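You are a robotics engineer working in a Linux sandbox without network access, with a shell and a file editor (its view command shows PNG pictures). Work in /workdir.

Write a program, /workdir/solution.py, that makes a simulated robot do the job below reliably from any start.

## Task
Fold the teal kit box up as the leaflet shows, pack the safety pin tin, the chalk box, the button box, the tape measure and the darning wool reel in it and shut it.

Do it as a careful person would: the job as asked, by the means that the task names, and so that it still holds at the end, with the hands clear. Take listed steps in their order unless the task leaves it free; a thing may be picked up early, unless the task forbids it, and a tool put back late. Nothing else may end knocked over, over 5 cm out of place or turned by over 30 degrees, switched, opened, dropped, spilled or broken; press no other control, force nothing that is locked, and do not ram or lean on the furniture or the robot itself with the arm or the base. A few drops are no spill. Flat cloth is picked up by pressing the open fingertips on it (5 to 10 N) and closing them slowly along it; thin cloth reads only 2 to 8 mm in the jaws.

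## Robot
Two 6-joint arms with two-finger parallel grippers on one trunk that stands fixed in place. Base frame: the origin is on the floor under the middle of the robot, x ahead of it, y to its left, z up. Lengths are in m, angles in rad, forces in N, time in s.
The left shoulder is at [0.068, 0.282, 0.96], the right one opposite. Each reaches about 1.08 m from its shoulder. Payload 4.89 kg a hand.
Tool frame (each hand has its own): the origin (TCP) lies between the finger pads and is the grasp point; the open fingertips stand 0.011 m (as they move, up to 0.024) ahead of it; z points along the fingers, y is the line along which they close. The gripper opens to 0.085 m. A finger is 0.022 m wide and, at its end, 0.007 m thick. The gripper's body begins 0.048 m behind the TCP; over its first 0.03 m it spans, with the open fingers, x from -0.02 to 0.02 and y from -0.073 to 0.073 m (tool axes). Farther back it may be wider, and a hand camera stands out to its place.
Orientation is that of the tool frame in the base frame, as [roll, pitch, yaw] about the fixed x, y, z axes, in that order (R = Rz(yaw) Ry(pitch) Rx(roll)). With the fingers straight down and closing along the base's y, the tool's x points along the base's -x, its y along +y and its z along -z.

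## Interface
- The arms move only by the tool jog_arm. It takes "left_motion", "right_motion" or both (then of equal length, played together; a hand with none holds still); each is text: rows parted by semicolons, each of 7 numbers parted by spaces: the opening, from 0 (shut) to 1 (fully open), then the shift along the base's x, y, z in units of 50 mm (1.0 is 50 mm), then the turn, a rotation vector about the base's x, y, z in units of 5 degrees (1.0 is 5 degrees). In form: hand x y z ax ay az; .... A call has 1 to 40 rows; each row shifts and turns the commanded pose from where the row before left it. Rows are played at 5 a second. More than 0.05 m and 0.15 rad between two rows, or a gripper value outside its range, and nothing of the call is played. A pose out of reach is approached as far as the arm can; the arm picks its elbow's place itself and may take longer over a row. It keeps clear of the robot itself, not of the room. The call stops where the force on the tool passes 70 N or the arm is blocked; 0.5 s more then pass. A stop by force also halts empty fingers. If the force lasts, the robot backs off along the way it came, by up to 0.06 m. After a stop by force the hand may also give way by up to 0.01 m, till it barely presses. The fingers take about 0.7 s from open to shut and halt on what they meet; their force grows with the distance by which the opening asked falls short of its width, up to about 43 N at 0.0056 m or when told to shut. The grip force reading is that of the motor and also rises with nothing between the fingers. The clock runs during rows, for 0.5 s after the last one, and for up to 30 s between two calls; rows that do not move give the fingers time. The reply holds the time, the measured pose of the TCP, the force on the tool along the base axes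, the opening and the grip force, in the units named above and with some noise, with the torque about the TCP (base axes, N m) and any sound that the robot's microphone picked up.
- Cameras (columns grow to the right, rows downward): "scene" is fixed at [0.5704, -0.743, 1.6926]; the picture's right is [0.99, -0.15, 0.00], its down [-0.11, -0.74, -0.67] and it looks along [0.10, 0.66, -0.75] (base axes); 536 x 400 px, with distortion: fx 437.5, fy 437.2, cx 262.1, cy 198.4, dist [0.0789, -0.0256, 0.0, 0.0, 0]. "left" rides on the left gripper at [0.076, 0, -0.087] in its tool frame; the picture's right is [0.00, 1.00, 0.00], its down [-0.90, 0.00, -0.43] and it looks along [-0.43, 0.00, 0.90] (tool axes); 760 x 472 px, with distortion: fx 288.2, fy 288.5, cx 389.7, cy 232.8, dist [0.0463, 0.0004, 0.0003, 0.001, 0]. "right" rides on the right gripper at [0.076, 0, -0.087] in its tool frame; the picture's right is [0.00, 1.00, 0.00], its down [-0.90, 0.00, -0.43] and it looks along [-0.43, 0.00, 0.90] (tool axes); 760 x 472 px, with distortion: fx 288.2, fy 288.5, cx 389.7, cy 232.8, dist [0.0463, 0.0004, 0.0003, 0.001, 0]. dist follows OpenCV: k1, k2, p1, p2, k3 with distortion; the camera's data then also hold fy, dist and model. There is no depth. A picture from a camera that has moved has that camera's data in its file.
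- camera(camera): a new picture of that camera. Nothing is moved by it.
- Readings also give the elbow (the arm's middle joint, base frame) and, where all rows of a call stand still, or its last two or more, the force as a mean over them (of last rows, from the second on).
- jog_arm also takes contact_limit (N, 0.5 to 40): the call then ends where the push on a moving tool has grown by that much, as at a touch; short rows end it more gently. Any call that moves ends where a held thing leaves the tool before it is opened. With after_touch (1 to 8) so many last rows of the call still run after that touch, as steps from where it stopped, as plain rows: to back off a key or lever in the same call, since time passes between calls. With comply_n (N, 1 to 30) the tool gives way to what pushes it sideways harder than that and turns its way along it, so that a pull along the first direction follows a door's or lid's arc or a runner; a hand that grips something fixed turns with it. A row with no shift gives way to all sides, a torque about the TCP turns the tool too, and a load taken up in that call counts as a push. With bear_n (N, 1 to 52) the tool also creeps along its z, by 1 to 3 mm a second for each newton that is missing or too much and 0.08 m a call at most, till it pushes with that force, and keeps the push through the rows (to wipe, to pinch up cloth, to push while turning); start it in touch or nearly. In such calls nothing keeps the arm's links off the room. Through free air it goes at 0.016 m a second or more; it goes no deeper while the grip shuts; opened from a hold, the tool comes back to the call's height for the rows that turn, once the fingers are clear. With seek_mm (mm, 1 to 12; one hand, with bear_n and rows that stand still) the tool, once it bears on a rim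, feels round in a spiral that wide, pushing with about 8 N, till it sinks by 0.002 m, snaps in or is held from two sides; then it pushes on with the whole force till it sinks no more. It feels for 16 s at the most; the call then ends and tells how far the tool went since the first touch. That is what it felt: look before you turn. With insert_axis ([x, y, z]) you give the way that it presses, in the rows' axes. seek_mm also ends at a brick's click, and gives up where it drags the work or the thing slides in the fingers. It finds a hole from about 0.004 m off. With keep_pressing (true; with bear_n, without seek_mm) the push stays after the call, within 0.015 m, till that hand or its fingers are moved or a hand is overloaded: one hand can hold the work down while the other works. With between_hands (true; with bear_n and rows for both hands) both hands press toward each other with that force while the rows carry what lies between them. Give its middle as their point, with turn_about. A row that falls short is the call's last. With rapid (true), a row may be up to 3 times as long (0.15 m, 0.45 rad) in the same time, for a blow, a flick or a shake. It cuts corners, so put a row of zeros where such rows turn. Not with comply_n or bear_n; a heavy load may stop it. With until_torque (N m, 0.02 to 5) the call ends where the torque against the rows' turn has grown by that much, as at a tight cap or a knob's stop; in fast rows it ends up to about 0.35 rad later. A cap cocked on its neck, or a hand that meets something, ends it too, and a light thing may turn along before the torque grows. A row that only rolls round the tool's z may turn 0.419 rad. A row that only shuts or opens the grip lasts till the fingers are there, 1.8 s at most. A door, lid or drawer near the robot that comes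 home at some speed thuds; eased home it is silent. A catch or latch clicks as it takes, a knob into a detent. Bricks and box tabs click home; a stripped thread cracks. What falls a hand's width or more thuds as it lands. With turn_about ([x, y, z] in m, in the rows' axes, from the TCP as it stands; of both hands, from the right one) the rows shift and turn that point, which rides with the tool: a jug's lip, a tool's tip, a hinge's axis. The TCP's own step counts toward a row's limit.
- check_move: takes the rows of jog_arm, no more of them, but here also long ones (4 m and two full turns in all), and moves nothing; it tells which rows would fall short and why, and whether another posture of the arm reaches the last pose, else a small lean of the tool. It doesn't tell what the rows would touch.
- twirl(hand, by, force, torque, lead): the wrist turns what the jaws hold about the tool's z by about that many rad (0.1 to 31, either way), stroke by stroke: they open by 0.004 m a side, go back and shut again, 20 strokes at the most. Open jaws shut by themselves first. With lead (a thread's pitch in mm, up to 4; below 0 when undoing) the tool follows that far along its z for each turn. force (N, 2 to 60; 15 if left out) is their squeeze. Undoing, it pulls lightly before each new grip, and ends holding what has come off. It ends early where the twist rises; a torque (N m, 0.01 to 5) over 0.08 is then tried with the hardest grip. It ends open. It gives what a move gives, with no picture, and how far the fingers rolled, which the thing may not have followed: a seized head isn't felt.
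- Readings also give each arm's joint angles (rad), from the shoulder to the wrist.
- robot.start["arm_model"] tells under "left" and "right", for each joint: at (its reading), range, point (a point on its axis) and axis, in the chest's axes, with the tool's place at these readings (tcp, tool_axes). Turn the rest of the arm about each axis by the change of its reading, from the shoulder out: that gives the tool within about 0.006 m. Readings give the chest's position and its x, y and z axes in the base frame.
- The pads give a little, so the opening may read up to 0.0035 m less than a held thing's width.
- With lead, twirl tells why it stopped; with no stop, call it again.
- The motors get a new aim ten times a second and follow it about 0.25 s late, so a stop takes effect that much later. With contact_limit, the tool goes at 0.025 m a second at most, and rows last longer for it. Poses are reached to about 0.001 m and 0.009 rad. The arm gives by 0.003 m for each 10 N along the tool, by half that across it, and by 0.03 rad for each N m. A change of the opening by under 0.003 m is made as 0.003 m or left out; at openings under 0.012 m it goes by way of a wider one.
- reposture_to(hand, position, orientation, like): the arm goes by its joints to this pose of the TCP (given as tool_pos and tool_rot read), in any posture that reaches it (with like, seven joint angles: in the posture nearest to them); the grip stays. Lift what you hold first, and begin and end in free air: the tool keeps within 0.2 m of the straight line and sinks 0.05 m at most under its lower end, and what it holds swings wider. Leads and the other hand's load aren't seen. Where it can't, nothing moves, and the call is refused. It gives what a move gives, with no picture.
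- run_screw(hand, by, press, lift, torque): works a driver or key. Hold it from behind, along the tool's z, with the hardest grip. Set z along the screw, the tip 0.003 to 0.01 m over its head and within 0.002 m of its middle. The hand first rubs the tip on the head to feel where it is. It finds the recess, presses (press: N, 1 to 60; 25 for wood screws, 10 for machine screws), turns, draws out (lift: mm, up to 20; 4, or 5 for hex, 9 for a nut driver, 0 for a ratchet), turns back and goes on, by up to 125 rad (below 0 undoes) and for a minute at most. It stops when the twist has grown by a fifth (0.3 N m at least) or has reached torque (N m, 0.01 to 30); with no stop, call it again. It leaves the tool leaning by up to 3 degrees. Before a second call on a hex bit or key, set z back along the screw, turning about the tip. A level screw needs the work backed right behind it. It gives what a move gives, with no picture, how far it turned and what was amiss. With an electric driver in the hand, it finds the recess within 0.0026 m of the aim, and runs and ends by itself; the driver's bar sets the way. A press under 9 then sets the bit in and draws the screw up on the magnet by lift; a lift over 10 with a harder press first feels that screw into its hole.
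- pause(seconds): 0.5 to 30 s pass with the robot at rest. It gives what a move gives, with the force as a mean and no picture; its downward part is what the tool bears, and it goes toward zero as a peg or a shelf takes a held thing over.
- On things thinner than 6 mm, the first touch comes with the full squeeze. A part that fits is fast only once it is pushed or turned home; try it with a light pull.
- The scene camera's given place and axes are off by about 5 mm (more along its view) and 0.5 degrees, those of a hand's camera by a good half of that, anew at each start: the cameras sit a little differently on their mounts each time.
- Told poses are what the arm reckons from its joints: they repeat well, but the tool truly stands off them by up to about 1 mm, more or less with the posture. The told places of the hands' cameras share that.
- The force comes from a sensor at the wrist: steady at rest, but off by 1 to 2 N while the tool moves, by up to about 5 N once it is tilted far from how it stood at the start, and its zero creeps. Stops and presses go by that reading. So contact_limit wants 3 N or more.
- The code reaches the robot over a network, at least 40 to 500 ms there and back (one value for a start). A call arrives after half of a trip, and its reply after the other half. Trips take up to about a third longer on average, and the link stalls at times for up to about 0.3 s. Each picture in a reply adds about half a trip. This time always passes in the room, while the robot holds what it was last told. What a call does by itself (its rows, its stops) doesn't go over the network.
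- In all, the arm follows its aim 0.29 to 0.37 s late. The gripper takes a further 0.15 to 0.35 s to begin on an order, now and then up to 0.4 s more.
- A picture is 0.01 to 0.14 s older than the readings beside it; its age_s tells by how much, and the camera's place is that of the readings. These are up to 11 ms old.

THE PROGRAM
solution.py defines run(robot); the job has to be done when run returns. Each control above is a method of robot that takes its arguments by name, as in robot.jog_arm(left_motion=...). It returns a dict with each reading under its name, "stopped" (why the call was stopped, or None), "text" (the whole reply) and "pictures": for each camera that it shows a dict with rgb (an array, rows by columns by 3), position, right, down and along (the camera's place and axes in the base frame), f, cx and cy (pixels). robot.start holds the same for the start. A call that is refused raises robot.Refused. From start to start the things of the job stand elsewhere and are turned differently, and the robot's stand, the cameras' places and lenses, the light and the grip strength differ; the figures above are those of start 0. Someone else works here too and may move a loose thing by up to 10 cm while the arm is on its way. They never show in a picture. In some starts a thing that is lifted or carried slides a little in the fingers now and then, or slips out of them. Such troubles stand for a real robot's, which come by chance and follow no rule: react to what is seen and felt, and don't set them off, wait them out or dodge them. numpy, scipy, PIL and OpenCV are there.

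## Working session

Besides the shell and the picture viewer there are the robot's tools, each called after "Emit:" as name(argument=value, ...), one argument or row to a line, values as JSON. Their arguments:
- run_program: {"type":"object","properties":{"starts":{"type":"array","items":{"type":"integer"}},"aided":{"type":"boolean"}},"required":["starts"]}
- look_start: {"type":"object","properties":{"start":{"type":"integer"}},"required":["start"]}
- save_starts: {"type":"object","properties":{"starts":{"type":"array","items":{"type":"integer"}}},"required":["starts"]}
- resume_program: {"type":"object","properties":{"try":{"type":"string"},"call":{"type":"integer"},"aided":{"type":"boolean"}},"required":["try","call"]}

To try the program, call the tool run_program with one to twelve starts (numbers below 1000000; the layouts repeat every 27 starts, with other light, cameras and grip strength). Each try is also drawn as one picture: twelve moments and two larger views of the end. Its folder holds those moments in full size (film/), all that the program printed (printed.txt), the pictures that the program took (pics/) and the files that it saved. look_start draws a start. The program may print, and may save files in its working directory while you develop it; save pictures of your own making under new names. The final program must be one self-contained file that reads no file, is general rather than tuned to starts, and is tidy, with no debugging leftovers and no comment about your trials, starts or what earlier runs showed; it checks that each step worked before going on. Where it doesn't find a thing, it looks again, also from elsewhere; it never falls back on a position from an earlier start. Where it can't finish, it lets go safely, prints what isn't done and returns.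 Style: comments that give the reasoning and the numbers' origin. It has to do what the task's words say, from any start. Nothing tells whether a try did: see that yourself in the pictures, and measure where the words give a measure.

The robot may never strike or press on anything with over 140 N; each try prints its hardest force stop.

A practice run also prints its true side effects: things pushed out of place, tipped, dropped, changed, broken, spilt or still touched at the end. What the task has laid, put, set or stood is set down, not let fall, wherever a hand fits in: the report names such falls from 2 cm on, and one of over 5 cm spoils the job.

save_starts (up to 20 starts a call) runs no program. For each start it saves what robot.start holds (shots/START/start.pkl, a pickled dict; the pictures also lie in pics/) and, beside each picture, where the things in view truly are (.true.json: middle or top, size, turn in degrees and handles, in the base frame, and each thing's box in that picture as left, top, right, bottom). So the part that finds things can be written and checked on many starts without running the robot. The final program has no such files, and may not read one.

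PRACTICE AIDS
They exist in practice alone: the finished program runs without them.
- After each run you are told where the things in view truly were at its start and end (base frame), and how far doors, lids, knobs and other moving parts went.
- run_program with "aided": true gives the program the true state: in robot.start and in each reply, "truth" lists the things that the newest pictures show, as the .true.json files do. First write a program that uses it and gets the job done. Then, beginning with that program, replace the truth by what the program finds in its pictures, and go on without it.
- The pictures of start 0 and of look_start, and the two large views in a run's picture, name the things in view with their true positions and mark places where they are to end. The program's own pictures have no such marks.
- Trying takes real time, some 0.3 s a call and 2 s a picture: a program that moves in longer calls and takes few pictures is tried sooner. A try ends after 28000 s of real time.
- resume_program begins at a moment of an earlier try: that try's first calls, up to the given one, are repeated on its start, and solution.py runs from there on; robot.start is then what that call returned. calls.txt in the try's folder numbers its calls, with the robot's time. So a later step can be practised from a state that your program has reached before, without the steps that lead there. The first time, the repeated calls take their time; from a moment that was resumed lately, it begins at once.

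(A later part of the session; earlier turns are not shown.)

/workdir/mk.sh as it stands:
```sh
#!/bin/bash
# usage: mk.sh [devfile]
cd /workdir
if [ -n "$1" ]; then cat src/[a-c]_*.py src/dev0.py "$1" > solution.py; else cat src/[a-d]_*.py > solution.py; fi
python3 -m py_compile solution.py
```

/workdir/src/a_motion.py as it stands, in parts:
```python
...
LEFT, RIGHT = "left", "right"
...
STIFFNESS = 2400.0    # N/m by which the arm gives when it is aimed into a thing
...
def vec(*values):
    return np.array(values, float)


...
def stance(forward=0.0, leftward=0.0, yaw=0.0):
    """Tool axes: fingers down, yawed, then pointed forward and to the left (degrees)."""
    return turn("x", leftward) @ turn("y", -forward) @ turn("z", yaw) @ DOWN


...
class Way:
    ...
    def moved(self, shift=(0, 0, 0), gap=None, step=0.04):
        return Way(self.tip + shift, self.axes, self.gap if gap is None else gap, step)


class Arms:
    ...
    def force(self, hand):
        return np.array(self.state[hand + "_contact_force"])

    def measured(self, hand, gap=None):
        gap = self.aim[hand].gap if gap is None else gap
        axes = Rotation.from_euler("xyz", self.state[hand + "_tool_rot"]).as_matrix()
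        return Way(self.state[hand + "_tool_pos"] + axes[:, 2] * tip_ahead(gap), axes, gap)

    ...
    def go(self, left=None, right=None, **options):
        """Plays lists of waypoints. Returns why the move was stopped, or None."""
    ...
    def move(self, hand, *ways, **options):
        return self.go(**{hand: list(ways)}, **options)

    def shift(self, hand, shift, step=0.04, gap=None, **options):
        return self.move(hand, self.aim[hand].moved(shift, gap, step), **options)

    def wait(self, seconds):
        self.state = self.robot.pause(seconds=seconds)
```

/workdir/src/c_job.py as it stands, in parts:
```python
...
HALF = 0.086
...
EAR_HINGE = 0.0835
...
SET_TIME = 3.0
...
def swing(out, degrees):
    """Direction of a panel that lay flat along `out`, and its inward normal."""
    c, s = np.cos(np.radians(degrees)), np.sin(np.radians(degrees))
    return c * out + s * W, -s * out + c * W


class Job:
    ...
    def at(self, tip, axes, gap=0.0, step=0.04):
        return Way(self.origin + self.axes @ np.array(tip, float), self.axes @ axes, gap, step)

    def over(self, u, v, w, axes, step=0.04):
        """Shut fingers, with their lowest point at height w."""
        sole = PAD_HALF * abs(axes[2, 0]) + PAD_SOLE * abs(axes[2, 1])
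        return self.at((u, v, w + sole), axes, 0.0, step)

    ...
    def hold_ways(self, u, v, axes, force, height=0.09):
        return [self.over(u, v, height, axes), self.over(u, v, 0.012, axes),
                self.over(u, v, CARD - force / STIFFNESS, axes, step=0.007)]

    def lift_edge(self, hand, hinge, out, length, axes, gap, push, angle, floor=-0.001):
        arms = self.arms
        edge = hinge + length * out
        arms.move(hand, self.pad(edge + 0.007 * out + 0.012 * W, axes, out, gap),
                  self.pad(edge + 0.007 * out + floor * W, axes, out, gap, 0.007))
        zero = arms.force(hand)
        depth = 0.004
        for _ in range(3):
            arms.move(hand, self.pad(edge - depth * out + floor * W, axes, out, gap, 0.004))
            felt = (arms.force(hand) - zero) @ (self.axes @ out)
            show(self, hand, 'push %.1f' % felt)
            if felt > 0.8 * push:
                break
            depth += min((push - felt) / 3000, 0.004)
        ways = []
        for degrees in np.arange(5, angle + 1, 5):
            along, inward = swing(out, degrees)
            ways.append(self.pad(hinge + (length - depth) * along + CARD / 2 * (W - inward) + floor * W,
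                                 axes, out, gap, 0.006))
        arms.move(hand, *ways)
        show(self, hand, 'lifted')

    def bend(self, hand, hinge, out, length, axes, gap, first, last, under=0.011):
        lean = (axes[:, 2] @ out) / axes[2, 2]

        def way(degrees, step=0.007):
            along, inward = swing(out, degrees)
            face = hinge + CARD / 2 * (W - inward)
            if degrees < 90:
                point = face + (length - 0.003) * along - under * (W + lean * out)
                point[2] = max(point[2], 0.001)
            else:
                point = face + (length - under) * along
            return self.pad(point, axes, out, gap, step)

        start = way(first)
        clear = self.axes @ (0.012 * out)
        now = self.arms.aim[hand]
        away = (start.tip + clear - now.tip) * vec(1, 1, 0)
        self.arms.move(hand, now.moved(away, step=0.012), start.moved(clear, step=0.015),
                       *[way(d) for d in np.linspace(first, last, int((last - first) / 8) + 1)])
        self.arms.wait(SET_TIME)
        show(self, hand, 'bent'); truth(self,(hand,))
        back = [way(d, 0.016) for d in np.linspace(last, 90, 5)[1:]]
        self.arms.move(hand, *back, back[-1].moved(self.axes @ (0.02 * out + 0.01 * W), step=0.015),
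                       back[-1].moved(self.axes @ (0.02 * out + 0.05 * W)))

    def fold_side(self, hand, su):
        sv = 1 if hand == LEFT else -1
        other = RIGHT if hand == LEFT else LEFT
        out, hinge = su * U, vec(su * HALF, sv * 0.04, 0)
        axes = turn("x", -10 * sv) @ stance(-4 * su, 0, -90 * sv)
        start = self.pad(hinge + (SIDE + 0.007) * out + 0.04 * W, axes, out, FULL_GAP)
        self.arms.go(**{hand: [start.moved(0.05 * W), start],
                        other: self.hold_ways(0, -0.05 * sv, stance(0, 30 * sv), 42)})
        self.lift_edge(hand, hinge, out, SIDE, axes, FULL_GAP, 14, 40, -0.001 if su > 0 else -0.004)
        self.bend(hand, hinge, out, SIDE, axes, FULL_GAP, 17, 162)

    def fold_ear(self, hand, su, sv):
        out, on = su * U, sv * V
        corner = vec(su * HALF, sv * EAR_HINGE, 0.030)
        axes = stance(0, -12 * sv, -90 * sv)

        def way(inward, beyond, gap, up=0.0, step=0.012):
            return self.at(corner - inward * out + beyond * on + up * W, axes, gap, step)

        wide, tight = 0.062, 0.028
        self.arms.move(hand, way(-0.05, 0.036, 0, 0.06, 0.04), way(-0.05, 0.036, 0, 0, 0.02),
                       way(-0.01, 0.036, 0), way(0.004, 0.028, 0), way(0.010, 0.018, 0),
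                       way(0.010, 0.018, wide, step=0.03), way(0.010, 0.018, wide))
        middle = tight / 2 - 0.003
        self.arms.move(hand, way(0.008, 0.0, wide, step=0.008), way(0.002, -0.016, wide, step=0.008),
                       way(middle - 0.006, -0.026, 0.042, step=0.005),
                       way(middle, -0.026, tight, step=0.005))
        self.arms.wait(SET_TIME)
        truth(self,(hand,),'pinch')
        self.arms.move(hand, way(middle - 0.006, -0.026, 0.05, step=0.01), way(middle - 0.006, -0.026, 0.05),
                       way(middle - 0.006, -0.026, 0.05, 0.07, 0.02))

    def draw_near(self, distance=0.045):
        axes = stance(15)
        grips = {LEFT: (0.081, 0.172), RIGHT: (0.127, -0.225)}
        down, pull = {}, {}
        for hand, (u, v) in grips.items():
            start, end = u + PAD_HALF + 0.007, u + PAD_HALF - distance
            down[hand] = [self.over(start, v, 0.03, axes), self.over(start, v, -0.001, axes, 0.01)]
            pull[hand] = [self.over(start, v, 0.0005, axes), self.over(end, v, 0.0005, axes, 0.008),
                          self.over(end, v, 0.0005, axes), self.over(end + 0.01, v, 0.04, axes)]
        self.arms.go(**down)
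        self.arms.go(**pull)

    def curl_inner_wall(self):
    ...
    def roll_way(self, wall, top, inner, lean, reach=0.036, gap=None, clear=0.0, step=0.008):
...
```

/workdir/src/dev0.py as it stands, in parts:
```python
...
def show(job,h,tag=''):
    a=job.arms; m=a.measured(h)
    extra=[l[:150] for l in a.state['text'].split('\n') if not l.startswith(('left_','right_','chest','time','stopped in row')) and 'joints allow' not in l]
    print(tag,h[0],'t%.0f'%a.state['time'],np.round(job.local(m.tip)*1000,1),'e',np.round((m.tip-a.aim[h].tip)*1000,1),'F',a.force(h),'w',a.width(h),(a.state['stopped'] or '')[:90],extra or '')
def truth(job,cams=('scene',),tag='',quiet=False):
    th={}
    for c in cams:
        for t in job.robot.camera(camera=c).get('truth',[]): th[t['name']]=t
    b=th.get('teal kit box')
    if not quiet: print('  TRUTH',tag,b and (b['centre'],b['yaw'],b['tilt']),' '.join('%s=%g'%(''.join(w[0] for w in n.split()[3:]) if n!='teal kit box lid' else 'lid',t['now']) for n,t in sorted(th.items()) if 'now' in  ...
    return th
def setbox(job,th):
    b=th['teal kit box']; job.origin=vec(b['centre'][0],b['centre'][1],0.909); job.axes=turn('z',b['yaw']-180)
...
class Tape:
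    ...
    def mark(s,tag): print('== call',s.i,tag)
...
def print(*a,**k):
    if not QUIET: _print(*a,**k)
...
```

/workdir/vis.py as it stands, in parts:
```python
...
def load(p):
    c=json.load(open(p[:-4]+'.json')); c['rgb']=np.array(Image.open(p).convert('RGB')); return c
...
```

Emit:
resume_program(
  try="027_start0",
  call=57,
  aided=true,
)

```text
start 0: the program ran to its end; ended at 149 s after 24 calls; force stops 0; side effects: kit box is still touched; kit box front is still touched; kit box inner is still touched; picture: runs/031_start0/film.png
truly, at the start (base frame, m): teal kit box middle [0.715, 0.031, 0.91], turned 180.0 degrees; safety pin tin middle [0.715, 0.325, 0.918], turned -86.0 degrees; teal kit box inside top [0.715, 0.03, 0.912], turned 180.0 degrees; chalk box middle [0.63, 0.325, 0.917], turned -93.0 degrees; button box middle [0.67, -0.405, 0.918], turned -85.0 degrees; tape measure middle [0.8, 0.325, 0.918], turned -90.0 degrees; darning wool reel middle [0.77, -0.405, 0.919], turned -90.0 degrees; teal kit box right lid wing middle [0.612, -0.193, 0.91], turned to 0.0 degrees (shut 90.0, open 0.0); teal kit box right back ear middle [0.602, -0.081, 0.91], turned to 0.0 degrees (shut 90.0, open 0.0); teal kit box lid middle [0.715, -0.19, 0.91], turned to 0.0 degrees (shut 90.0, open 0.0); teal kit box back wall middle [0.715, -0.082, 0.91], turned to -0.0 degrees (shut 90.0, open 0.0); teal kit box right side middle [0.602, 0.031, 0.91], turned to -0.0 degrees (shut 90.0, open 0.0); teal kit box right front ear middle [0.602, 0.144, 0.91], turned to -0.0 degrees (shut 90.0, open 0.0); black project board middle [0.715, -0.04, 0.904], turned -90.0 degrees; teal kit box lid flap middle [0.715, -0.293, 0.91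], turned to 0.0 degrees (shut 90.0, open 0.0); teal kit box inner wall middle [0.715, 0.204, 0.91], turned to -0.0 degrees (shut 90.0, open 0.0)
truly, at the end (base frame, m): teal kit box middle [0.666, 0.03, 0.91], turned 179.0 degrees; safety pin tin middle [0.716, 0.325, 0.918], turned -86.0 degrees; teal kit box inside top [0.666, 0.028, 0.912], turned 179.0 degrees; chalk box middle [0.631, 0.325, 0.917], turned -93.0 degrees; button box middle [0.67, -0.405, 0.918], turned -85.0 degrees; tape measure middle [0.801, 0.325, 0.918], turned -90.0 degrees; darning wool reel middle [0.77, -0.405, 0.919], turned -90.0 degrees; teal kit box wall top middle [0.667, 0.116, 0.967], turned to 9.4 degrees (shut 90.0, open 0.0); teal kit box inner wall middle [0.667, 0.092, 0.96], turned to 103.5 degrees (shut 90.0, open 0.0); teal kit box front wall middle [0.667, 0.117, 0.937], turned to 89.5 degrees (shut 90.0, open 0.0); black project board middle [0.715, -0.04, 0.904], turned -90.0 degrees; teal kit box left front ear middle [0.729, 0.113, 0.941], turned to 89.5 degrees (shut 90.0, open 0.0); teal kit box right front ear middle [0.605, 0.114, 0.941], turned to 89.5 degrees (shut 90.0, open 0.0); teal kit box back wall middle [0.665, -0.083, 0.91], turned to 0.0 degrees (shut 90.0, open 0.0); teal kit box right back ear middle [0.603, -0.057, 0.941], turned to 82.4 degrees (shut 90.0, open 0.0); teal kit box left side middle [0.757, 0.029, 0.936], turned to 81.0 degrees (shut 90.0, open 0.0)
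truly, parts that move: teal kit box right lid wing turns from 90 (shut) to 0 (open) degrees: 0 at the start, 0 to 0 on the way, 0 at the end; teal kit box right back ear turns from 90 (shut) to 0 (open) degrees: 0 at the start, 0 to 82.4 on the way, 82.4 at the end; teal kit box lid turns from 90 (shut) to 0 (open) degrees: 0 at the start, 0 to 0 on the way, 0 at the end; teal kit box back wall turns from 90 (shut) to 0 (open) degrees: -0 at the start, -0 to 0.1 on the way, 0 at the end; teal kit box right side turns from 90 (shut) to 0 (open) degrees: -0 at the start, -0 to 78.2 on the way, 78.2 at the end; teal kit box right front ear turns from 90 (shut) to 0 (open) degrees: -0 at the start, -0 to 96.7 on the way, 89.5 at the end; teal kit box lid flap turns from 90 (shut) to 0 (open) degrees: 0 at the start, 0 to 0 on the way, 0 at the end; teal kit box inner wall turns from 90 (shut) to 0 (open) degrees: -0 at the start, -0 to 103.5 on the way, 103.5 at the end
== call 57 A70
(75, 15, 35) l t138 [  0.3 106.7  67. ] e [0.3 0.7 2.3] F [1.5 2.4 3.7] w 0.0203  
  TRUTH  ([0.666, 0.03, 0.91], 180.0, 0) bw=0.1 fw=72.5 iw=38.5 lfe=84.2 ls=75.8 rbe=82.4 rfe=85 wt=16.8
(88, 15, 45) l t140 [ 0.3 90.9 63.2] e [0.3 1.1 2.4] F [0.5 2.  5. ] w 0.0203  
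  TRUTH  ([0.666, 0.03, 0.91], 180.0, 0) bw=0.1 fw=88.6 iw=36.9 lfe=90.2 ls=75.9 rbe=82.4 rfe=89.6 wt=16
(90, 30, 50) l t141 [ 0.3 80.6 61.9] e [0.3 0.9 7.3] F [-0.8  3.8 13.9] w 0.0215  
  TRUTH  ([0.666, 0.03, 0.91], 180.0, 0) bw=0.1 fw=91.6 iw=43.5 lfe=95.3 ls=76.6 rbe=82.4 rfe=96.4 wt=18
(90, 50, 50) l t143 [ 0.2 78.6 59.5] e [ 0.2  0.3 10.9] F [-1.4  2.8 20.3] w 0.0218  
  TRUTH  ([0.666, 0.03, 0.91], 180.0, 0) bw=0.1 fw=91.6 iw=56.4 lfe=95.7 ls=77.5 rbe=82.4 rfe=96.3 wt=19.5
(90, 70, 50) l t144 [ 0.1 80.4 57.4] e [ 0.1  1.2 13.3] F [-3.4  4.3 25.6] w 0.0218  
  TRUTH  ([0.666, 0.03, 0.91], 179.0, 0) bw=0.1 fw=91.5 iw=67.9 lfe=95.8 ls=78.3 rbe=82.4 rfe=96.1 wt=19.3
(90, 90, 50) l t146 [ 0.4 83.9 56.6] e [ 0.4  2.3 15.8] F [-4.   7.  30.9] w 0.0199  
  TRUTH  ([0.666, 0.03, 0.91], 179.0, 0) bw=0.1 fw=91.6 iw=69.2 lfe=96.2 ls=78.9 rbe=82.4 rfe=96.5 wt=21.2
(90, 90, 60) l t147 [ 0.3 78.5 57.1] e [ 0.3 -2.2 20.6] F [-5.7 -3.1 39.7] w 0.0218  
  TRUTH  ([0.666, 0.03, 0.91], 179.0, 0) bw=0 fw=91.3 iw=74.9 lfe=95.4 ls=79.2 rbe=82.4 rfe=95.6 wt=19.3
(90, 90, 75) l t149 [ 0.5 78.2 53.4] e [ 0.5 -2.4 27.5] F [-8.1 -4.1 55.5] w 0.0246  
  TRUTH  ([0.666, 0.03, 0.91], 179.0, 0) bw=0 fw=89.5 iw=103.5 lfe=89.5 ls=80.9 rbe=82.4 rfe=89.5 wt=9.3
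== call 81 end
```

```bash
cd /workdir
python3 - <<'E'
p='/workdir/src/c_job.py'; s=open(p).read()
i=s.index("    def fold_ear("); k=s.index("    def draw_near(")
s=s[:i]+'''    def fold_ear(self, hand, su, sv):
        out, on = su * U, sv * V
        corner = vec(su * HALF, sv * EAR_HINGE, 0.012)
        axes = stance(0, -25 * sv, -90 * sv)

        def way(outside, beyond, gap, up=0.0, step=0.012):
            return self.at(corner + (outside - gap / 2) * out + beyond * on + up * W, axes, gap, step)

        wide, tight = 0.054, 0.028
        self.arms.move(hand, way(0.042, 0.036, 0, 0.065, 0.04), way(0.042, 0.036, 0, 0, 0.02),
                       way(0.008, 0.036, 0), way(-0.006, 0.027, 0), way(-0.012, 0.017, 0),
                       way(0.012, 0.017, wide, step=0.03), way(0.012, 0.017, wide),
                       way(0.010, -0.002, wide, 0.003, 0.008), way(0.004, -0.012, 0.044, 0.006, 0.006),
                       way(0.003, -0.026, 0.040, 0.006, 0.006), way(0.003, -0.026, tight, 0.006, 0.003))
        self.arms.wait(SET_TIME)
        truth(self,(hand,),'pinch')
        loose = tight + 0.008
        self.arms.move(hand, way(0.006, -0.026, loose, 0.006), way(0.004, -0.026, loose, 0.006),
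                       way(0.004, -0.026, loose, 0.075, 0.015))

'''+s[k:]
s=s.replace("FULL_GAP, 17, 162)","FULL_GAP, 17, 154)")
s=s.replace("        self.arms.wait(SET_TIME)\n        show(self, hand, 'bent')","        self.arms.shift(hand, way(last).tip - self.arms.measured(hand).tip, step=0.004)\n        self.arms.wait(SET_TIME)\n        show(self, hand, 'bent')")
s=s.replace("            show(self, hand, 'push %.1f' % felt)\n","").replace("        show(self, hand, 'lifted')\n","")
s+='''
    def press_way(self, wall, top, inner, lean, reach, force, gap=None):
        way = self.roll_way(wall, top, inner, lean, reach, gap)
        push, z = force * self.axes @ swing(V, wall + top + inner)[1], way.axes[:, 2]
        return way.moved((push + (push @ z) * z) / (2 * STIFFNESS), step=0.005)
'''
open(p,'w').write(s)
E
cat > src/dev.py <<'E'
RESUME=()
def dev(robot):
    j=Job(robot); a=j.arms
    setbox(j,truth(j,('scene','right','left'),quiet=True))
    j.draw_near()
    setbox(j,truth(j,('left',))); robot.mark('slid')
    j.fold_side(LEFT,1); truth(j,('left',))
    a.shift(RIGHT,vec(0,-0.02,0.08))
    j.fold_side(RIGHT,-1); setbox(j,truth(j,('right','scene'))); robot.mark('sides')
    a.shift(LEFT,vec(0,0,0.008))
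    j.fold_ear(RIGHT,-1,-1)
    j.fold_ear(RIGHT,1,-1); robot.mark('back ears')
    H=stance(0,20)
    a.go([a.aim[LEFT].moved(vec(0,0.03,0.08)),a.aim[LEFT].moved(vec(0,0.1,0.1))],[a.aim[RIGHT].moved(gap=0),j.over(0,-0.05,0.1,H)])
    a.move(RIGHT,*j.hold_ways(0,-0.03,H,15))
    j.fold_ear(LEFT,1,1)
    j.fold_ear(LEFT,-1,1); setbox(j,truth(j,('scene','left'))); robot.mark('ears')
    j.curl_inner_wall(); truth(j,('left',)); robot.mark('curled')
    R=j.roll_way
    w0=R(0,6,20,25,gap=0,clear=0.008)
    a.move(LEFT,w0.moved(vec(0,0.005,0.05)),w0.moved(step=0.015),R(0,15,30,25,gap=0),R(20,20,35,25,gap=0),R(35,18,35,25,gap=0.01),R(50,18,35,25,gap=0.02),R(70,18,35,25,0.025,gap=0.02))
    robot.mark('A70')
    for q in [(88,15,45,25,.009,6,.02),(90,30,50,25,.008,15,.02),(90,60,50,25,.008,20,.02),(90,90,50,22,.008,20),(90,90,60,15,.014,15),(90,90,75,7,.028,10),(90,90,90,0,.034,8,.0125)]:
        a.move(LEFT,j.press_way(*q)); show(j,LEFT,q[:3]); truth(j,('left','right'))
        if np.linalg.norm(a.force(LEFT))>50: break
E
./mk.sh src/dev.py; python3 - <<'E'
import json
for s in range(27):
    t=json.load(open(f'/workdir/shots/{s}/pics/000_scene.true.json'))
    t=t if isinstance(t,list) else t.get('things',t)
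    b=[x for x in t if x['name']=='teal kit box']
    print(s,b[0]['centre'][:2] if b else None,end='; ')
E
```

```text
0 [0.715, 0.031]; 1 [0.765, -0.018]; 2 [0.765, 0.132]; 3 [0.765, 0.081]; 4 [0.715, 0.031]; 5 [0.765, 0.032]; 6 [0.715, 0.031]; 7 [0.715, 0.032]; 8 [0.765, 0.082]; 9 [0.765, 0.081]; 10 [0.715, 0.031]; 11 [0.715, 0.032]; 12 [0.715, 0.031]; 13 [0.715, 0.031]; 14 [0.765, -0.019]; 15 [0.71, 0.046]; 16 [0.715, 0.031]; 17 [0.715, 0.032]; 18 [0.715, 0.031]; 19 [0.715, 0.031]; 20 [0.765, 0.132]; 21 [0.765, -0.019]; 22 [0.815, 0.082]; 23 [0.763, -0.015]; 24 [0.715, 0.031]; 25 [0.714, 0.045]; 26 [0.715, 0.031]; 
```

Emit:
run_program(
  starts=[0,3],
  aided=true,
)

```text
start 0: the program ran to its end; ended at 147 s after 80 calls; force stops 0; side effects: kit box is still touched; picture: runs/032_start0/film.png
truly, at the start (base frame, m): teal kit box middle [0.715, 0.031, 0.91], turned 180.0 degrees; safety pin tin middle [0.715, 0.325, 0.918], turned -86.0 degrees; teal kit box inside top [0.715, 0.03, 0.912], turned 180.0 degrees; chalk box middle [0.63, 0.325, 0.917], turned -93.0 degrees; button box middle [0.67, -0.405, 0.918], turned -85.0 degrees; tape measure middle [0.8, 0.325, 0.918], turned -90.0 degrees; darning wool reel middle [0.77, -0.405, 0.919], turned -90.0 degrees; teal kit box right lid wing middle [0.612, -0.193, 0.91], turned to 0.0 degrees (shut 90.0, open 0.0); teal kit box right back ear middle [0.602, -0.081, 0.91], turned to 0.0 degrees (shut 90.0, open 0.0); teal kit box lid middle [0.715, -0.19, 0.91], turned to 0.0 degrees (shut 90.0, open 0.0); teal kit box back wall middle [0.715, -0.082, 0.91], turned to -0.0 degrees (shut 90.0, open 0.0); teal kit box right side middle [0.602, 0.031, 0.91], turned to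 -0.0 degrees (shut 90.0, open 0.0); teal kit box right front ear middle [0.602, 0.144, 0.91], turned to -0.0 degrees (shut 90.0, open 0.0); black project board middle [0.715, -0.04, 0.904], turned -90.0 degrees; teal kit box lid flap middle [0.715, -0.293, 0.91], turned to 0.0 degrees (shut 90.0, open 0.0); teal kit box inner wall middle [0.715, 0.204, 0.91], turned to -0.0 degrees (shut 90.0, open 0.0)
truly, at the end (base frame, m): teal kit box middle [0.672, 0.033, 0.91], turned -180.0 degrees; safety pin tin middle [0.716, 0.325, 0.918], turned -86.0 degrees; teal kit box inside top [0.672, 0.031, 0.912], turned -180.0 degrees; chalk box middle [0.631, 0.325, 0.917], turned -93.0 degrees; button box middle [0.671, -0.405, 0.918], turned -85.0 degrees; tape measure middle [0.801, 0.325, 0.918], turned -90.0 degrees; darning wool reel middle [0.771, -0.405, 0.919], turned -90.0 degrees; teal kit box front wall middle [0.672, 0.146, 0.91], turned to 0.0 degrees (shut 90.0, open 0.0); black project board middle [0.716, -0.04, 0.904], turned -90.0 degrees; teal kit box left front ear middle [0.731, 0.119, 0.939], turned to 83.6 degrees (shut 90.0, open 0.0); teal kit box right front ear middle [0.613, 0.119, 0.938], turned to 83.8 degrees (shut 90.0, open 0.0); teal kit box left back ear middle [0.732, -0.054, 0.939], turned to 82.9 degrees (shut 90.0, open 0.0); teal kit box right back ear middle [0.614, -0.055, 0.938], turned to 82.2 degrees (shut 90.0, open 0.0); teal kit box wall top middle [0.672, 0.176, 0.91], turned to -0.0 degrees (shut 90.0, open 0.0); teal kit box back wall middle [0.673, -0.081, 0.91], turned to 0.0 degrees (shut 90.0, open 0.0); teal kit box left side middle [0.761, 0.033, 0.937], turned to 85.5 degrees (shut 90.0, open 0.0)
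truly, parts that move: teal kit box right lid wing turns from 90 (shut) to 0 (open) degrees: 0 at the start, 0 to 0 on the way, 0 at the end; teal kit box right back ear turns from 90 (shut) to 0 (open) degrees: 0 at the start, -49.4 to 143.8 on the way, 82.2 at the end; teal kit box lid turns from 90 (shut) to 0 (open) degrees: 0 at the start, 0 to 0 on the way, -0 at the end; teal kit box back wall turns from 90 (shut) to 0 (open) degrees: -0 at the start, -0 to -0 on the way, 0 at the end; teal kit box right side turns from 90 (shut) to 0 (open) degrees: -0 at the start, -0 to 152.3 on the way, 86.9 at the end; teal kit box right front ear turns from 90 (shut) to 0 (open) degrees: -0 at the start, -49.4 to 146.3 on the way, 83.8 at the end; teal kit box lid flap turns from 90 (shut) to 0 (open) degrees: 0 at the start, 0 to 0 on the way, 0 at the end; teal kit box inner wall turns from 90 (shut) to 0 (open) degrees: -0 at the start, -0 to -0 on the way, 0 at the end
 lbe=-37.5 lfe=-37.6 ls=149.3 rbe=0 rs=0 wt=-0
  TRUTH  ([0.669, 0.03, 0.91], -179.0, 0) bw=0 fw=0 lbe=-15.6 lfe=-15.6 ls=85.6 lid=-0 rbe=0 rs=0
bent r t55 [ -3.5 -40.3  26. ] e [-0.2  0.6  4.1] F [-5.6  2.5  7.2] w 0.085  
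  TRUTH  ([0.671, 0.03, 0.91], -179.0, 0) bw=0 fw=0 lfe=-15.6 ls=85.5 rbe=-49.4 rfe=-49.4 rs=152.3 wt=-0
  TRUTH  ([0.671, 0.03, 0.91], -179.0, 0) bw=0 fw=0 iw=0 lfe=-15.6 ls=85.5 rbe=-22.7 rfe=-22.7 rs=87.1 wt=-0
== call 29 sides
  TRUTH pinch ([0.672, 0.031, 0.91], -179.0, 0) bw=0 fw=0 iw=0 lfe=-15.6 ls=85.4 rbe=143.7 rfe=-22.7 rs=89.1 wt=-0
  TRUTH pinch ([0.67, 0.033, 0.91], -179.0, 0) bw=0 fw=0 iw=0 lbe=144.1 lfe=-15.6 ls=87.3 rfe=-22.7 rs=85.9 wt=-0
== call 38 back ears
  TRUTH pinch ([0.67, 0.032, 0.91], -179.0, 0) bw=0 fw=0 iw=0 lbe=83 lfe=146.1 ls=86.6 rbe=82.3 rs=85.9 wt=-0
  TRUTH pinch ([0.672, 0.032, 0.91], -180.0, 0) bw=0 fw=0 lbe=82.9 lfe=83.6 ls=85.5 rbe=82.2 rfe=146.3 rs=88.5 wt=-0
  TRUTH  ([0.672, 0.032, 0.91], -180.0, 0) bw=0 fw=0 lbe=82.9 lfe=83.6 ls=85.5 rbe=82.2 rfe=83.9 rs=86.9
== call 50 ears
  TRUTH  ([0.672, 0.032, 0.91], -180.0, 0) bw=0 fw=0 iw=0 lbe=82.9 ls=85.5 rbe=82.2 rs=86.9 wt=-0
== call 58 curled
== call 59 A70
(88, 15, 45) l t137 [ 0.7 92.  68.9] e [0.7 1.2 8.7] F [ 1.3  0.5 -1.6] w 0.0199  
  TRUTH  ([0.672, 0.033, 0.91], -180.0, 0) bw=0 fw=0 lbe=82.9 lfe=83.6 ls=85.5 rbe=82.2 rfe=83.9 rs=86.9
(90, 30, 50) l t139 [ 0.6 83.6 62.7] e [0.6 1.9 8.5] F [ 1.4  0.4 -1.4] w 0.0199  
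  TRUTH  ([0.672, 0.033, 0.91], -180.0, 0) bw=0 fw=0 lbe=82.9 lfe=83.6 ls=85.5 rbe=82.2 rfe=83.9 wt=-0
(90, 60, 50) l t140 [ 0.9 81.5 55.3] e [0.9 1.3 9. ] F [ 1.   0.5 -1.3] w 0.0199  
  TRUTH  ([0.672, 0.033, 0.91], -180.0, 0) bw=0 fw=0 lbe=82.9 lfe=83.6 ls=85.5 rbe=82.2 rfe=83.9 wt=-0
(90, 90, 50) l t142 [ 0.9 83.5 51.5] e [0.9 1.2 9.2] F [ 0.9 -0.1 -0.9] w 0.0172  
  TRUTH  ([0.672, 0.033, 0.91], -180.0, 0) bw=0 fw=0 lbe=82.9 lfe=83.6 ls=85.5 rbe=82.2 rfe=83.9 wt=-0
(90, 90, 60) l t144 [ 0.6 82.2 47. ] e [0.6 1.1 8.6] F [ 1.4  0.5 -0.9] w 0.0172  
  TRUTH  ([0.672, 0.033, 0.91], -180.0, 0) bw=0 fw=0 lbe=82.9 lfe=83.6 ls=85.5 rbe=82.2 rfe=83.8 wt=-0
(90, 90, 75) l t145 [ 1.2 81.7 34.2] e [1.2 1.3 8.3] F [0.7 0.5 0. ] w 0.0172  
  TRUTH  ([0.672, 0.033, 0.91], -180.0, 0) bw=0 fw=0 lbe=82.9 lfe=83.6 ls=85.5 rbe=82.2 rfe=83.8 wt=-0
(90, 90, 90) l t147 [ 0.7 85.8 28.9] e [0.7 1.4 8.4] F [ 0.  -0.7  0.7] w 0.0121  
  TRUTH  ([0.672, 0.033, 0.91], -180.0, 0) bw=0 fw=0 lbe=82.9 lfe=83.6 ls=85.5 rbe=82.2 rfe=83.8 wt=-0
== call 80 end

start 3: the program ran to its end; ended at 176 s after 81 calls; force stops 0; side effects: kit box is still touched; picture: runs/032_start3/film.png
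truly, at the start (base frame, m): teal kit box middle [0.765, 0.081, 0.91], turned 180.0 degrees; safety pin tin middle [0.765, 0.375, 0.918], turned -86.0 degrees; teal kit box inside top [0.765, 0.08, 0.912], turned 180.0 degrees; chalk box middle [0.68, 0.375, 0.917], turned -93.0 degrees; button box middle [0.72, -0.355, 0.918], turned -85.0 degrees; tape measure middle [0.85, 0.375, 0.918], turned -90.0 degrees; darning wool reel middle [0.82, -0.355, 0.919], turned -90.0 degrees; teal kit box right front ear middle [0.652, 0.194, 0.91], turned to -0.0 degrees (shut 90.0, open 0.0); teal kit box inner wall middle [0.765, 0.254, 0.91], turned to -0.0 degrees (shut 90.0, open 0.0); teal kit box wall top middle [0.765, 0.225, 0.91], turned to -0.0 degrees (shut 90.0, open 0.0); teal kit box front wall middle [0.765, 0.195, 0.91], turned to -0.0 degrees (shut 90.0, open 0.0); teal kit box right side middle [0.652, 0.081, 0.91], turned to -0.0 degrees (shut 90.0, open 0.0); teal kit box right lid wing middle [0.662, -0.143, 0.91], turned to 0.0 degrees (shut 90.0, open 0.0); teal kit box right back ear middle [0.652, -0.031, 0.91], turned to 0.0 degrees (shut 90.0, open 0.0); teal kit box lid middle [0.765, -0.14, 0.91], turned to 0.0 degrees (shut 90.0, open 0.0); teal kit box back wall middle [0.765, -0.032, 0.91], turned to -0.0 degrees (shut 90.0, open 0.0)
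truly, at the end (base frame, m): teal kit box middle [0.666, 0.11, 0.91], turned 178.0 degrees; safety pin tin middle [0.765, 0.375, 0.918], turned -86.0 degrees; teal kit box inside top [0.666, 0.108, 0.912], turned 178.0 degrees; chalk box middle [0.68, 0.375, 0.917], turned -93.0 degrees; button box middle [0.72, -0.355, 0.918], turned -85.0 degrees; tape measure middle [0.85, 0.375, 0.918], turned -90.0 degrees; darning wool reel middle [0.82, -0.355, 0.919], turned -90.0 degrees; teal kit box front wall middle [0.671, 0.223, 0.91], turned to 0.0 degrees (shut 90.0, open 0.0); teal kit box back wall middle [0.661, -0.003, 0.91], turned to 0.0 degrees (shut 90.0, open 0.0); teal kit box wall top middle [0.672, 0.253, 0.91], turned to -0.0 degrees (shut 90.0, open 0.0); teal kit box left side middle [0.753, 0.106, 0.937], turned to 89.4 degrees (shut 90.0, open 0.0); teal kit box left front ear middle [0.768, 0.216, 0.937], turned to -21.0 degrees (shut 90.0, open 0.0); teal kit box inner wall middle [0.674, 0.282, 0.91], turned to 0.0 degrees (shut 90.0, open 0.0); teal kit box left back ear middle [0.747, -0.006, 0.937], turned to 1.9 degrees (shut 90.0, open 0.0); black project board middle [0.765, 0.01, 0.904], turned -90.0 degrees; teal kit box right side middle [0.553, 0.115, 0.911], turned to 0.7 degrees (shut 90.0, open 0.0)
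truly, parts that move: teal kit box right front ear turns from 90 (shut) to 0 (open) degrees: -0 at the start, -0 to -0 on the way, -0 at the end; teal kit box inner wall turns from 90 (shut) to 0 (open) degrees: -0 at the start, -0 to -0 on the way, 0 at the end; teal kit box wall top turns from 90 (shut) to 0 (open) degrees: -0 at the start, -0 to -0 on the way, -0 at the end; teal kit box front wall turns from 90 (shut) to 0 (open) degrees: -0 at the start, -0 to -0 on the way, 0 at the end; teal kit box right side turns from 90 (shut) to 0 (open) degrees: -0 at the start, -0 to 4.1 on the way, 0.7 at the end; teal kit box right lid wing turns from 90 (shut) to 0 (open) degrees: 0 at the start, 0 to 0 on the way, 0 at the end; teal kit box right back ear turns from 90 (shut) to 0 (open) degrees: 0 at the start, 0 to 0 on the way, 0 at the end; teal kit box lid turns from 90 (shut) to 0 (open) degrees: 0 at the start, 0 to 0 on the way, -0 at the end
 25.3] e [ 2.7 -0.3  4. ] F [ 8.  -0.9  6.6] w 0.085  
  TRUTH  ([0.719, 0.081, 0.91], -179.0, 0) bw=0 fw=0 lbe=-56 lfe=-56.1 ls=154.2 rbe=0 rs=0 wt=-0
  TRUTH  ([0.719, 0.081, 0.91], -179.0, 0) bw=0 fw=0 lbe=-27.5 lfe=-27.5 ls=89.3 rbe=0 rs=0 wt=-0
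bent r t65 [ -5.4 -40.4  26.9] e [-1.1  0.4  1.8] F [-0.1 -0.7  0.5] w 0.0847  
  TRUTH  ([0.721, 0.081, 0.91], -179.0, 0) bw=-0 fw=0 iw=0 lfe=-27.5 ls=89.2 rfe=0 rs=0.9 wt=-0
  TRUTH  ([0.721, 0.081, 0.91], -179.0, 0) bw=-0 fw=0 iw=0 lfe=-27.5 ls=89.2 rbe=0 rfe=0 rs=0.9 wt=-0
== call 30 sides
  TRUTH pinch ([0.721, 0.081, 0.91], -179.0, 0) bw=-0 fw=0 iw=0 lfe=-27.5 ls=89.2 rbe=0 rfe=0 rlw=0 rs=0.9 wt=-0
  TRUTH pinch ([0.669, 0.109, 0.91], 177.0, 0) bw=-0 fw=0 lbe=3.6 lfe=-27.4 llw=0 ls=89.5 rfe=-0 rs=0.8 wt=-0
== call 39 back ears
  TRUTH pinch ([0.668, 0.108, 0.91], 178.0, 0) bw=0 fw=0 lbe=1.9 lfe=-21 llw=0 ls=89.4 lid=-0 rbe=0 rs=0.8
  TRUTH pinch ([0.668, 0.108, 0.91], 178.0, 0) bw=0 fw=0 lbe=1.9 lfe=-21 llw=0 ls=89.4 lid=-0 rfe=-0 rs=0.8
  TRUTH  ([0.669, 0.108, 0.91], 178.0, 0) bw=0 fw=0 lbe=1.9 lfe=-21 ls=89.4 rfe=-0 rs=0.8 wt=-0
== call 51 ears
  TRUTH  ([0.667, 0.109, 0.91], 178.0, 0) bw=0 fw=0 iw=0 lbe=1.9 lfe=-21 ls=89.4 rs=0.8 wt=-0
== call 59 curled
== call 60 A70
(88, 15, 45) l t158 [ 1.4 91.7 76.6] e [ 1.4  0.9 16.4] F [-0.1  0.3  0.3] w 0.02  
  TRUTH  ([0.667, 0.109, 0.91], 178.0, 0) bw=0 fw=0 iw=0 lbe=1.9 lfe=-21 ls=89.4 rs=0.8 wt=-0
(90, 30, 50) l t161 [ 1.1 83.4 70.5] e [ 1.1  1.7 16.2] F [ 0.   0.4 -0.3] w 0.02  
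  TRUTH  ([0.667, 0.109, 0.91], 178.0, 0) bw=0 fw=0 iw=0 lbe=1.9 lfe=-21 ls=89.4 rs=0.8 wt=-0
(90, 60, 50) l t164 [ 1.4 81.2 63.3] e [ 1.4  0.9 16.9] F [-0.1  0.3 -0.2] w 0.02  
  TRUTH  ([0.667, 0.109, 0.91], 178.0, 0) bw=0 fw=0 iw=0 lbe=1.9 lfe=-21 ls=89.4 rs=0.8 wt=-0
(90, 90, 50) l t167 [ 1.4 83.6 59.3] e [ 1.4  1.3 17. ] F [0.1 0.1 0. ] w 0.0172  
  TRUTH  ([0.666, 0.109, 0.91], 178.0, 0) bw=0 fw=0 iw=0 lbe=1.9 lfe=-21 ls=89.4 rs=0.7 wt=-0
(90, 90, 60) l t169 [ 1.2 82.1 55.1] e [ 1.2  1.  16.7] F [0.3 0.1 0.1] w 0.0172  
  TRUTH  ([0.666, 0.11, 0.91], 178.0, 0) bw=0 fw=0 iw=0 lbe=1.9 lfe=-21 ls=89.4 rs=0.7 wt=-0
(90, 90, 75) l t172 [ 1.7 81.3 43.1] e [ 1.7  0.8 17.2] F [0.2 0.  0.2] w 0.0172  
  TRUTH  ([0.666, 0.11, 0.91], 178.0, 0) bw=0 fw=0 iw=0 lbe=1.9 lfe=-21 ls=89.4 rs=0.7 wt=-0
(90, 90, 90) l t175 [ 1.3 85.8 37. ] e [ 1.4  1.3 16.5] F [-0.5 -0.2  0.1] w 0.0121  
  TRUTH  ([0.666, 0.11, 0.91], 178.0, 0) bw=0 fw=0 iw=0 lbe=1.9 lfe=-21 ls=89.4 rs=0.7 wt=-0
== call 81 end
```

```bash
cd /workdir && cat > lg.py <<'E'
import pickle,sys,numpy as np
np.set_printoptions(precision=1,suppress=True,linewidth=170)
L=pickle.load(open(f'/workdir/runs/{sys.argv[1]}/log.pkl','rb')); lo=int(sys.argv[2]); hi=int(sys.argv[3])
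cmd={h:np.array(L[0][2][h+'_tool_pos'],float) for h in ('left','right')}
for i,(n,k,r) in enumerate(L):
    if n!='jog_arm': continue
    s=''
    for h in cmd:
        if h+'_motion' in k:
            rows=np.array([[float(x) for x in w.split()] for w in k[h+'_motion'].split(';')]); cmd[h]=cmd[h]+rows[:,1:4].sum(0)*.05
            s+=' %s%d'%(h[0].upper(),len(rows))
        else: s+=' '+h[0]
        s+=' e%s F%s'%((np.array(r[h+'_tool_pos'])-cmd[h])*1000,np.array(r[h+'_contact_force']))
    ex=[l[:260] for l in r['text'].split('\n') if not l.startswith(('left_','right_','chest','time'))]
    if lo<=i<=hi: print(i,'t%.0f'%r['time'],s,ex or '')
E
python3 lg.py 032_start0 1 59 | cut -c1-330
```

```text
4 t4  L14 e[-0.5 -0.   1.3] F[-0.6 -0.1  4.2] R14 e[ 0.2 -0.3  0.9] F[0.3 0.9 2.3] ["left joints allow a turn about the tool's z of: [3.142, -2.793]", "right joints allow a turn about the tool's z of: [2.793, -3.142]"]
5 t7  L11 e[-0.5 -0.1 -0.7] F[ 0.7 -0.5 -0.8] R11 e[ 0.1 -0.2 -0. ] F[-0.6  0.9  0. ] ["left joints allow a turn about the tool's z of: [3.142, -2.793]", "right joints allow a turn about the tool's z of: [2.793, -3.142]"]
7 t11  L14 e[ 0.4  0.5 -0.3] F[-0.7 -0.1 -0.4] R14 e[ 0.3 -0.8 15.3] F[-7.1 -0.7 31.6] ["left joints allow a turn about the tool's z of: [1.571, -4.363]", "right joints allow a turn about the tool's z of: [2.793, -3.316]"]
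8 t12  L3 e[ 0.4 -0.2  0.3] F[-0.8  0.1  3. ] r e[ 0.4 -0.8 15.3] F[-6.  -0.1 31.5] ["left joints allow a turn about the tool's z of: [1.571, -4.363]"]
9 t14  L3 e[1.8 0.3 0.5] F[5.2 0.7 1.9] r e[ 0.4 -0.8 15.3] F[-6.5 -0.6 31.7] ["left joints allow a turn about the tool's z of: [1.571, -4.363]"]
10 t15  L1 e[3.9 0.5 0.3] F[16.  -0.4  1. ] r e[ 0.4 -0.8 15.3] F[-7.6 -0.9 31.9] ["left joints allow a turn about the tool's z of: [1.571, -4.363]"]
11 t17  L8 e[2.8 1.1 1. ] F[10.9 -0.1  1.8] r e[ 0.2 -0.7 15.3] F[-7.2 -0.6 31.9] ["left joints allow a turn about the tool's z of: [1.571, -4.363]"]
12 t24  L32 e[3.  0.7 4.9] F[8.  0.5 8.2] r e[ 0.4 -0.7 15.3] F[-6.4 -0.1 31.9] ["left joints allow a turn about the tool's z of: [1.745, -4.363]"]
13 t25  L2 e[3.7 1.  6.7] F[ 9.3  2.3 12. ] r e[ 0.4 -0.7 15.3] F[-6.1 -0.4 31.6] ["left joints allow a turn about the tool's z of: [1.745, -4.363]"]
16 t31  L8 e[-0.1 -0.2 -0.3] F[ 0.4  0.  -1.4] r e[ 0.4 -0.7 15.3] F[-5.8 -0.1 31. ] ["left joints allow a turn about the tool's z of: [1.571, -4.363]"]
18 t33  l e[ 0.7 -0.2 -1.2] F[-0.5 -0.7 -1.1] R3 e[ 0.2 -0.6 -0.1] F[ 0.   1.1 -1.8] ["right joints allow a turn about the tool's z of: [2.793, -3.142]"]
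19 t38  L18 e[-0.1  1.3 15.7] F[-6.3  2.3 34.3] R18 e[ 0.4 -0.5  0.1] F[-0.7  0.7 -0.9] ["left joints allow a turn about the tool's z of: [3.142, -2.793]", "right joints allow a turn about the tool's z of: [4.189, -1.92]"]
20 t39  l e[-0.   1.3 15.7] F[-5.6  2.4 34.2] R4 e[ 0.5 -0.3  0.6] F[-0.7  0.6  0. ] ["right joints allow a turn about the tool's z of: [4.189, -1.92]"]
21 t41  l e[-0.   1.3 15.7] F[-4.6  2.3 33.3] R3 e[-3.6  0.3  0.1] F[-13.1  -0.9   0.9] ["right joints allow a turn about the tool's z of: [4.189, -1.92]"]
22 t43  l e[ 0.2  1.3 15.7] F[-3.9  2.3 33.2] R8 e[-2.6  0.1  0.6] F[-10.9  -0.7   2.1] ["right joints allow a turn about the tool's z of: [4.189, -1.92]"]
23 t50  l e[ 0.7  1.2 15.6] F[-2.   2.  32.5] R32 e[-2.2  0.4  4.6] F[-11.    1.4   8.5] ["right joints allow a turn about the tool's z of: [4.189, -1.745]"]
24 t51  l e[ 0.8  1.2 15.6] F[-1.9  2.4 33.1] R2 e[-1.7  0.8  6.3] F[-9.7  2.4 12.3] ["right joints allow a turn about the tool's z of: [4.189, -1.745]"]
27 t57  l e[ 1.   1.2 15.7] F[-2.3  2.6 33.7] R8 e[ 1.1 -0.3  0.3] F[-0.3  0.6 -0.6] ["right joints allow a turn about the tool's z of: [4.189, -1.745]"]
30 t58  L1 e[1.1 1.  8. ] F[-0.3  2.2 18. ] r e[ 1.6 -0.3 -0.2] F[-0.3  0.6 -0.6] ["left joints allow a turn about the tool's z of: [3.142, -2.793]"]
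31 t64  l e[1.3 1.3 9.4] F[-0.6  0.8  2.3] R25 e[ 1.8 -0.6  0.3] F[-1.1  0.2 -0.3] ["right joints allow a turn about the tool's z of: [4.363, -1.745]", 'stopped in row 25 (right hand): the held thing left the tool; the commanded pose is now the measured one']
34 t71  l e[1.5 1.3 9.3] F[0.  0.9 2.8] R7 e[ 1.9 -0.6 -0.1] F[ 0.2  0.1 -0.3] ["right joints allow a turn about the tool's z of: [4.363, -1.745]"]
35 t78  l e[1.3 1.7 9.3] F[-1.   2.7  3.4] R28 e[1.3 0.  0.7] F[-1.1  0.3 -0.6] ["right joints allow a turn about the tool's z of: [4.363, -1.571]"]
38 t84  l e[1.4 1.5 9.3] F[-0.6  1.7  3. ] R7 e[ 1.1 -0.2  0.3] F[-0.3  0.6 -1.4] ["right joints allow a turn about the tool's z of: [4.363, -1.571]"]
39 t88  L13 e[1.3 1.6 8. ] F[ 1.2  0.  -1.2] R13 e[1.7 0.2 0.7] F[-0.1  0.3 -0.5] ["left joints allow a turn about the tool's z of: [2.967, -2.967]", "right joints allow a turn about the tool's z of: [2.793, -3.316]"]
40 t90  l e[0.8 1.5 8.5] F[ 1.8  0.1 -1.3] R6 e[1.5 0.2 5.6] F[-2.2 -1.2  8.9] ["right joints allow a turn about the tool's z of: [2.618, -3.316]"]
41 t97  L34 e[0.3 1.8 8.2] F[-0.3  0.6 -1.5] r e[1.5 0.1 5.6] F[-1.8 -1.1  8.8] ["left joints allow a turn about the tool's z of: [1.571, -4.363]"]
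44 t103  L7 e[0.5 2.1 8.8] F[ 0.5  0.9 -1.2] r e[1.6 0.1 5.6] F[-1.5 -1.2  8.6] ["left joints allow a turn about the tool's z of: [1.571, -4.363]"]
45 t110  L28 e[1.2 1.4 8.9] F[ 1.5  0.5 -1.6] r e[2.3 0.1 5.6] F[ 0.3 -1.1  8.5] ["left joints allow a turn about the tool's z of: [1.571, -4.363]"]
48 t115  L7 e[0.5 1.3 8.8] F[ 0.7  0.8 -1.8] r e[2.3 0.2 5.6] F[ 0.2 -1.   8.5] ["left joints allow a turn about the tool's z of: [1.571, -4.363]"]
51 t119  L14 e[0.5 1.4 9. ] F[ 0.  -0.8 -0.2] R14 e[ 2.  -1.5 11.3] F[-6.  -5.9 20.8] ["left joints allow a turn about the tool's z of: [3.142, -2.793]", "right joints allow a turn about the tool's z of: [2.618, -3.316]"]
52 t120  L3 e[0.5 1.2 8.5] F[-0.2 -0.1  0.2] r e[ 2.1 -1.4 11.4] F[-2.9 -4.  19.6] ["left joints allow a turn about the tool's z of: [3.142, -2.793]"]
53 t122  L3 e[0.2 1.6 9.3] F[ 0.3 -0.3 -0.1] r e[ 2.1 -1.4 11.4] F[-2.8 -3.6 19. ] ["left joints allow a turn about the tool's z of: [3.142, -2.793]"]
54 t123  L1 e[0.6 1.1 9.1] F[ 0.3 -0.2  0. ] r e[ 2.1 -1.4 11.4] F[-2.5 -3.7 19.1] ["left joints allow a turn about the tool's z of: [3.142, -2.793]"]
55 t124  L1 e[-0.   1.5  8.7] F[-0.4  0.1 -0.9] r e[ 2.1 -1.4 11.4] F[-2.6 -3.6 19.4] ["left joints allow a turn about the tool's z of: [3.142, -2.793]"]
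56 t127  L14 e[0.7 1.8 8.5] F[ 1.3 -0.8 -0.4] r e[ 1.9 -1.4 11.2] F[-2.2 -3.  19. ] ["left joints allow a turn about the tool's z of: [3.142, -2.793]"]
57 t130  L6 e[0.6 1.6 8.9] F[ 0.1  0.  -0.4] r e[ 1.9 -1.4 11.2] F[-2.3 -3.1 19.2] ["left joints allow a turn about the tool's z of: [3.142, -2.793]"]
59 t136  L26 e[0.7 1.1 8.5] F[ 0.9  1.1 -2. ] r e[ 2.  -1.2 11.2] F[-2.  -2.9 18.7] ["left joints allow a turn about the tool's z of: [2.967, -2.967]"]
```

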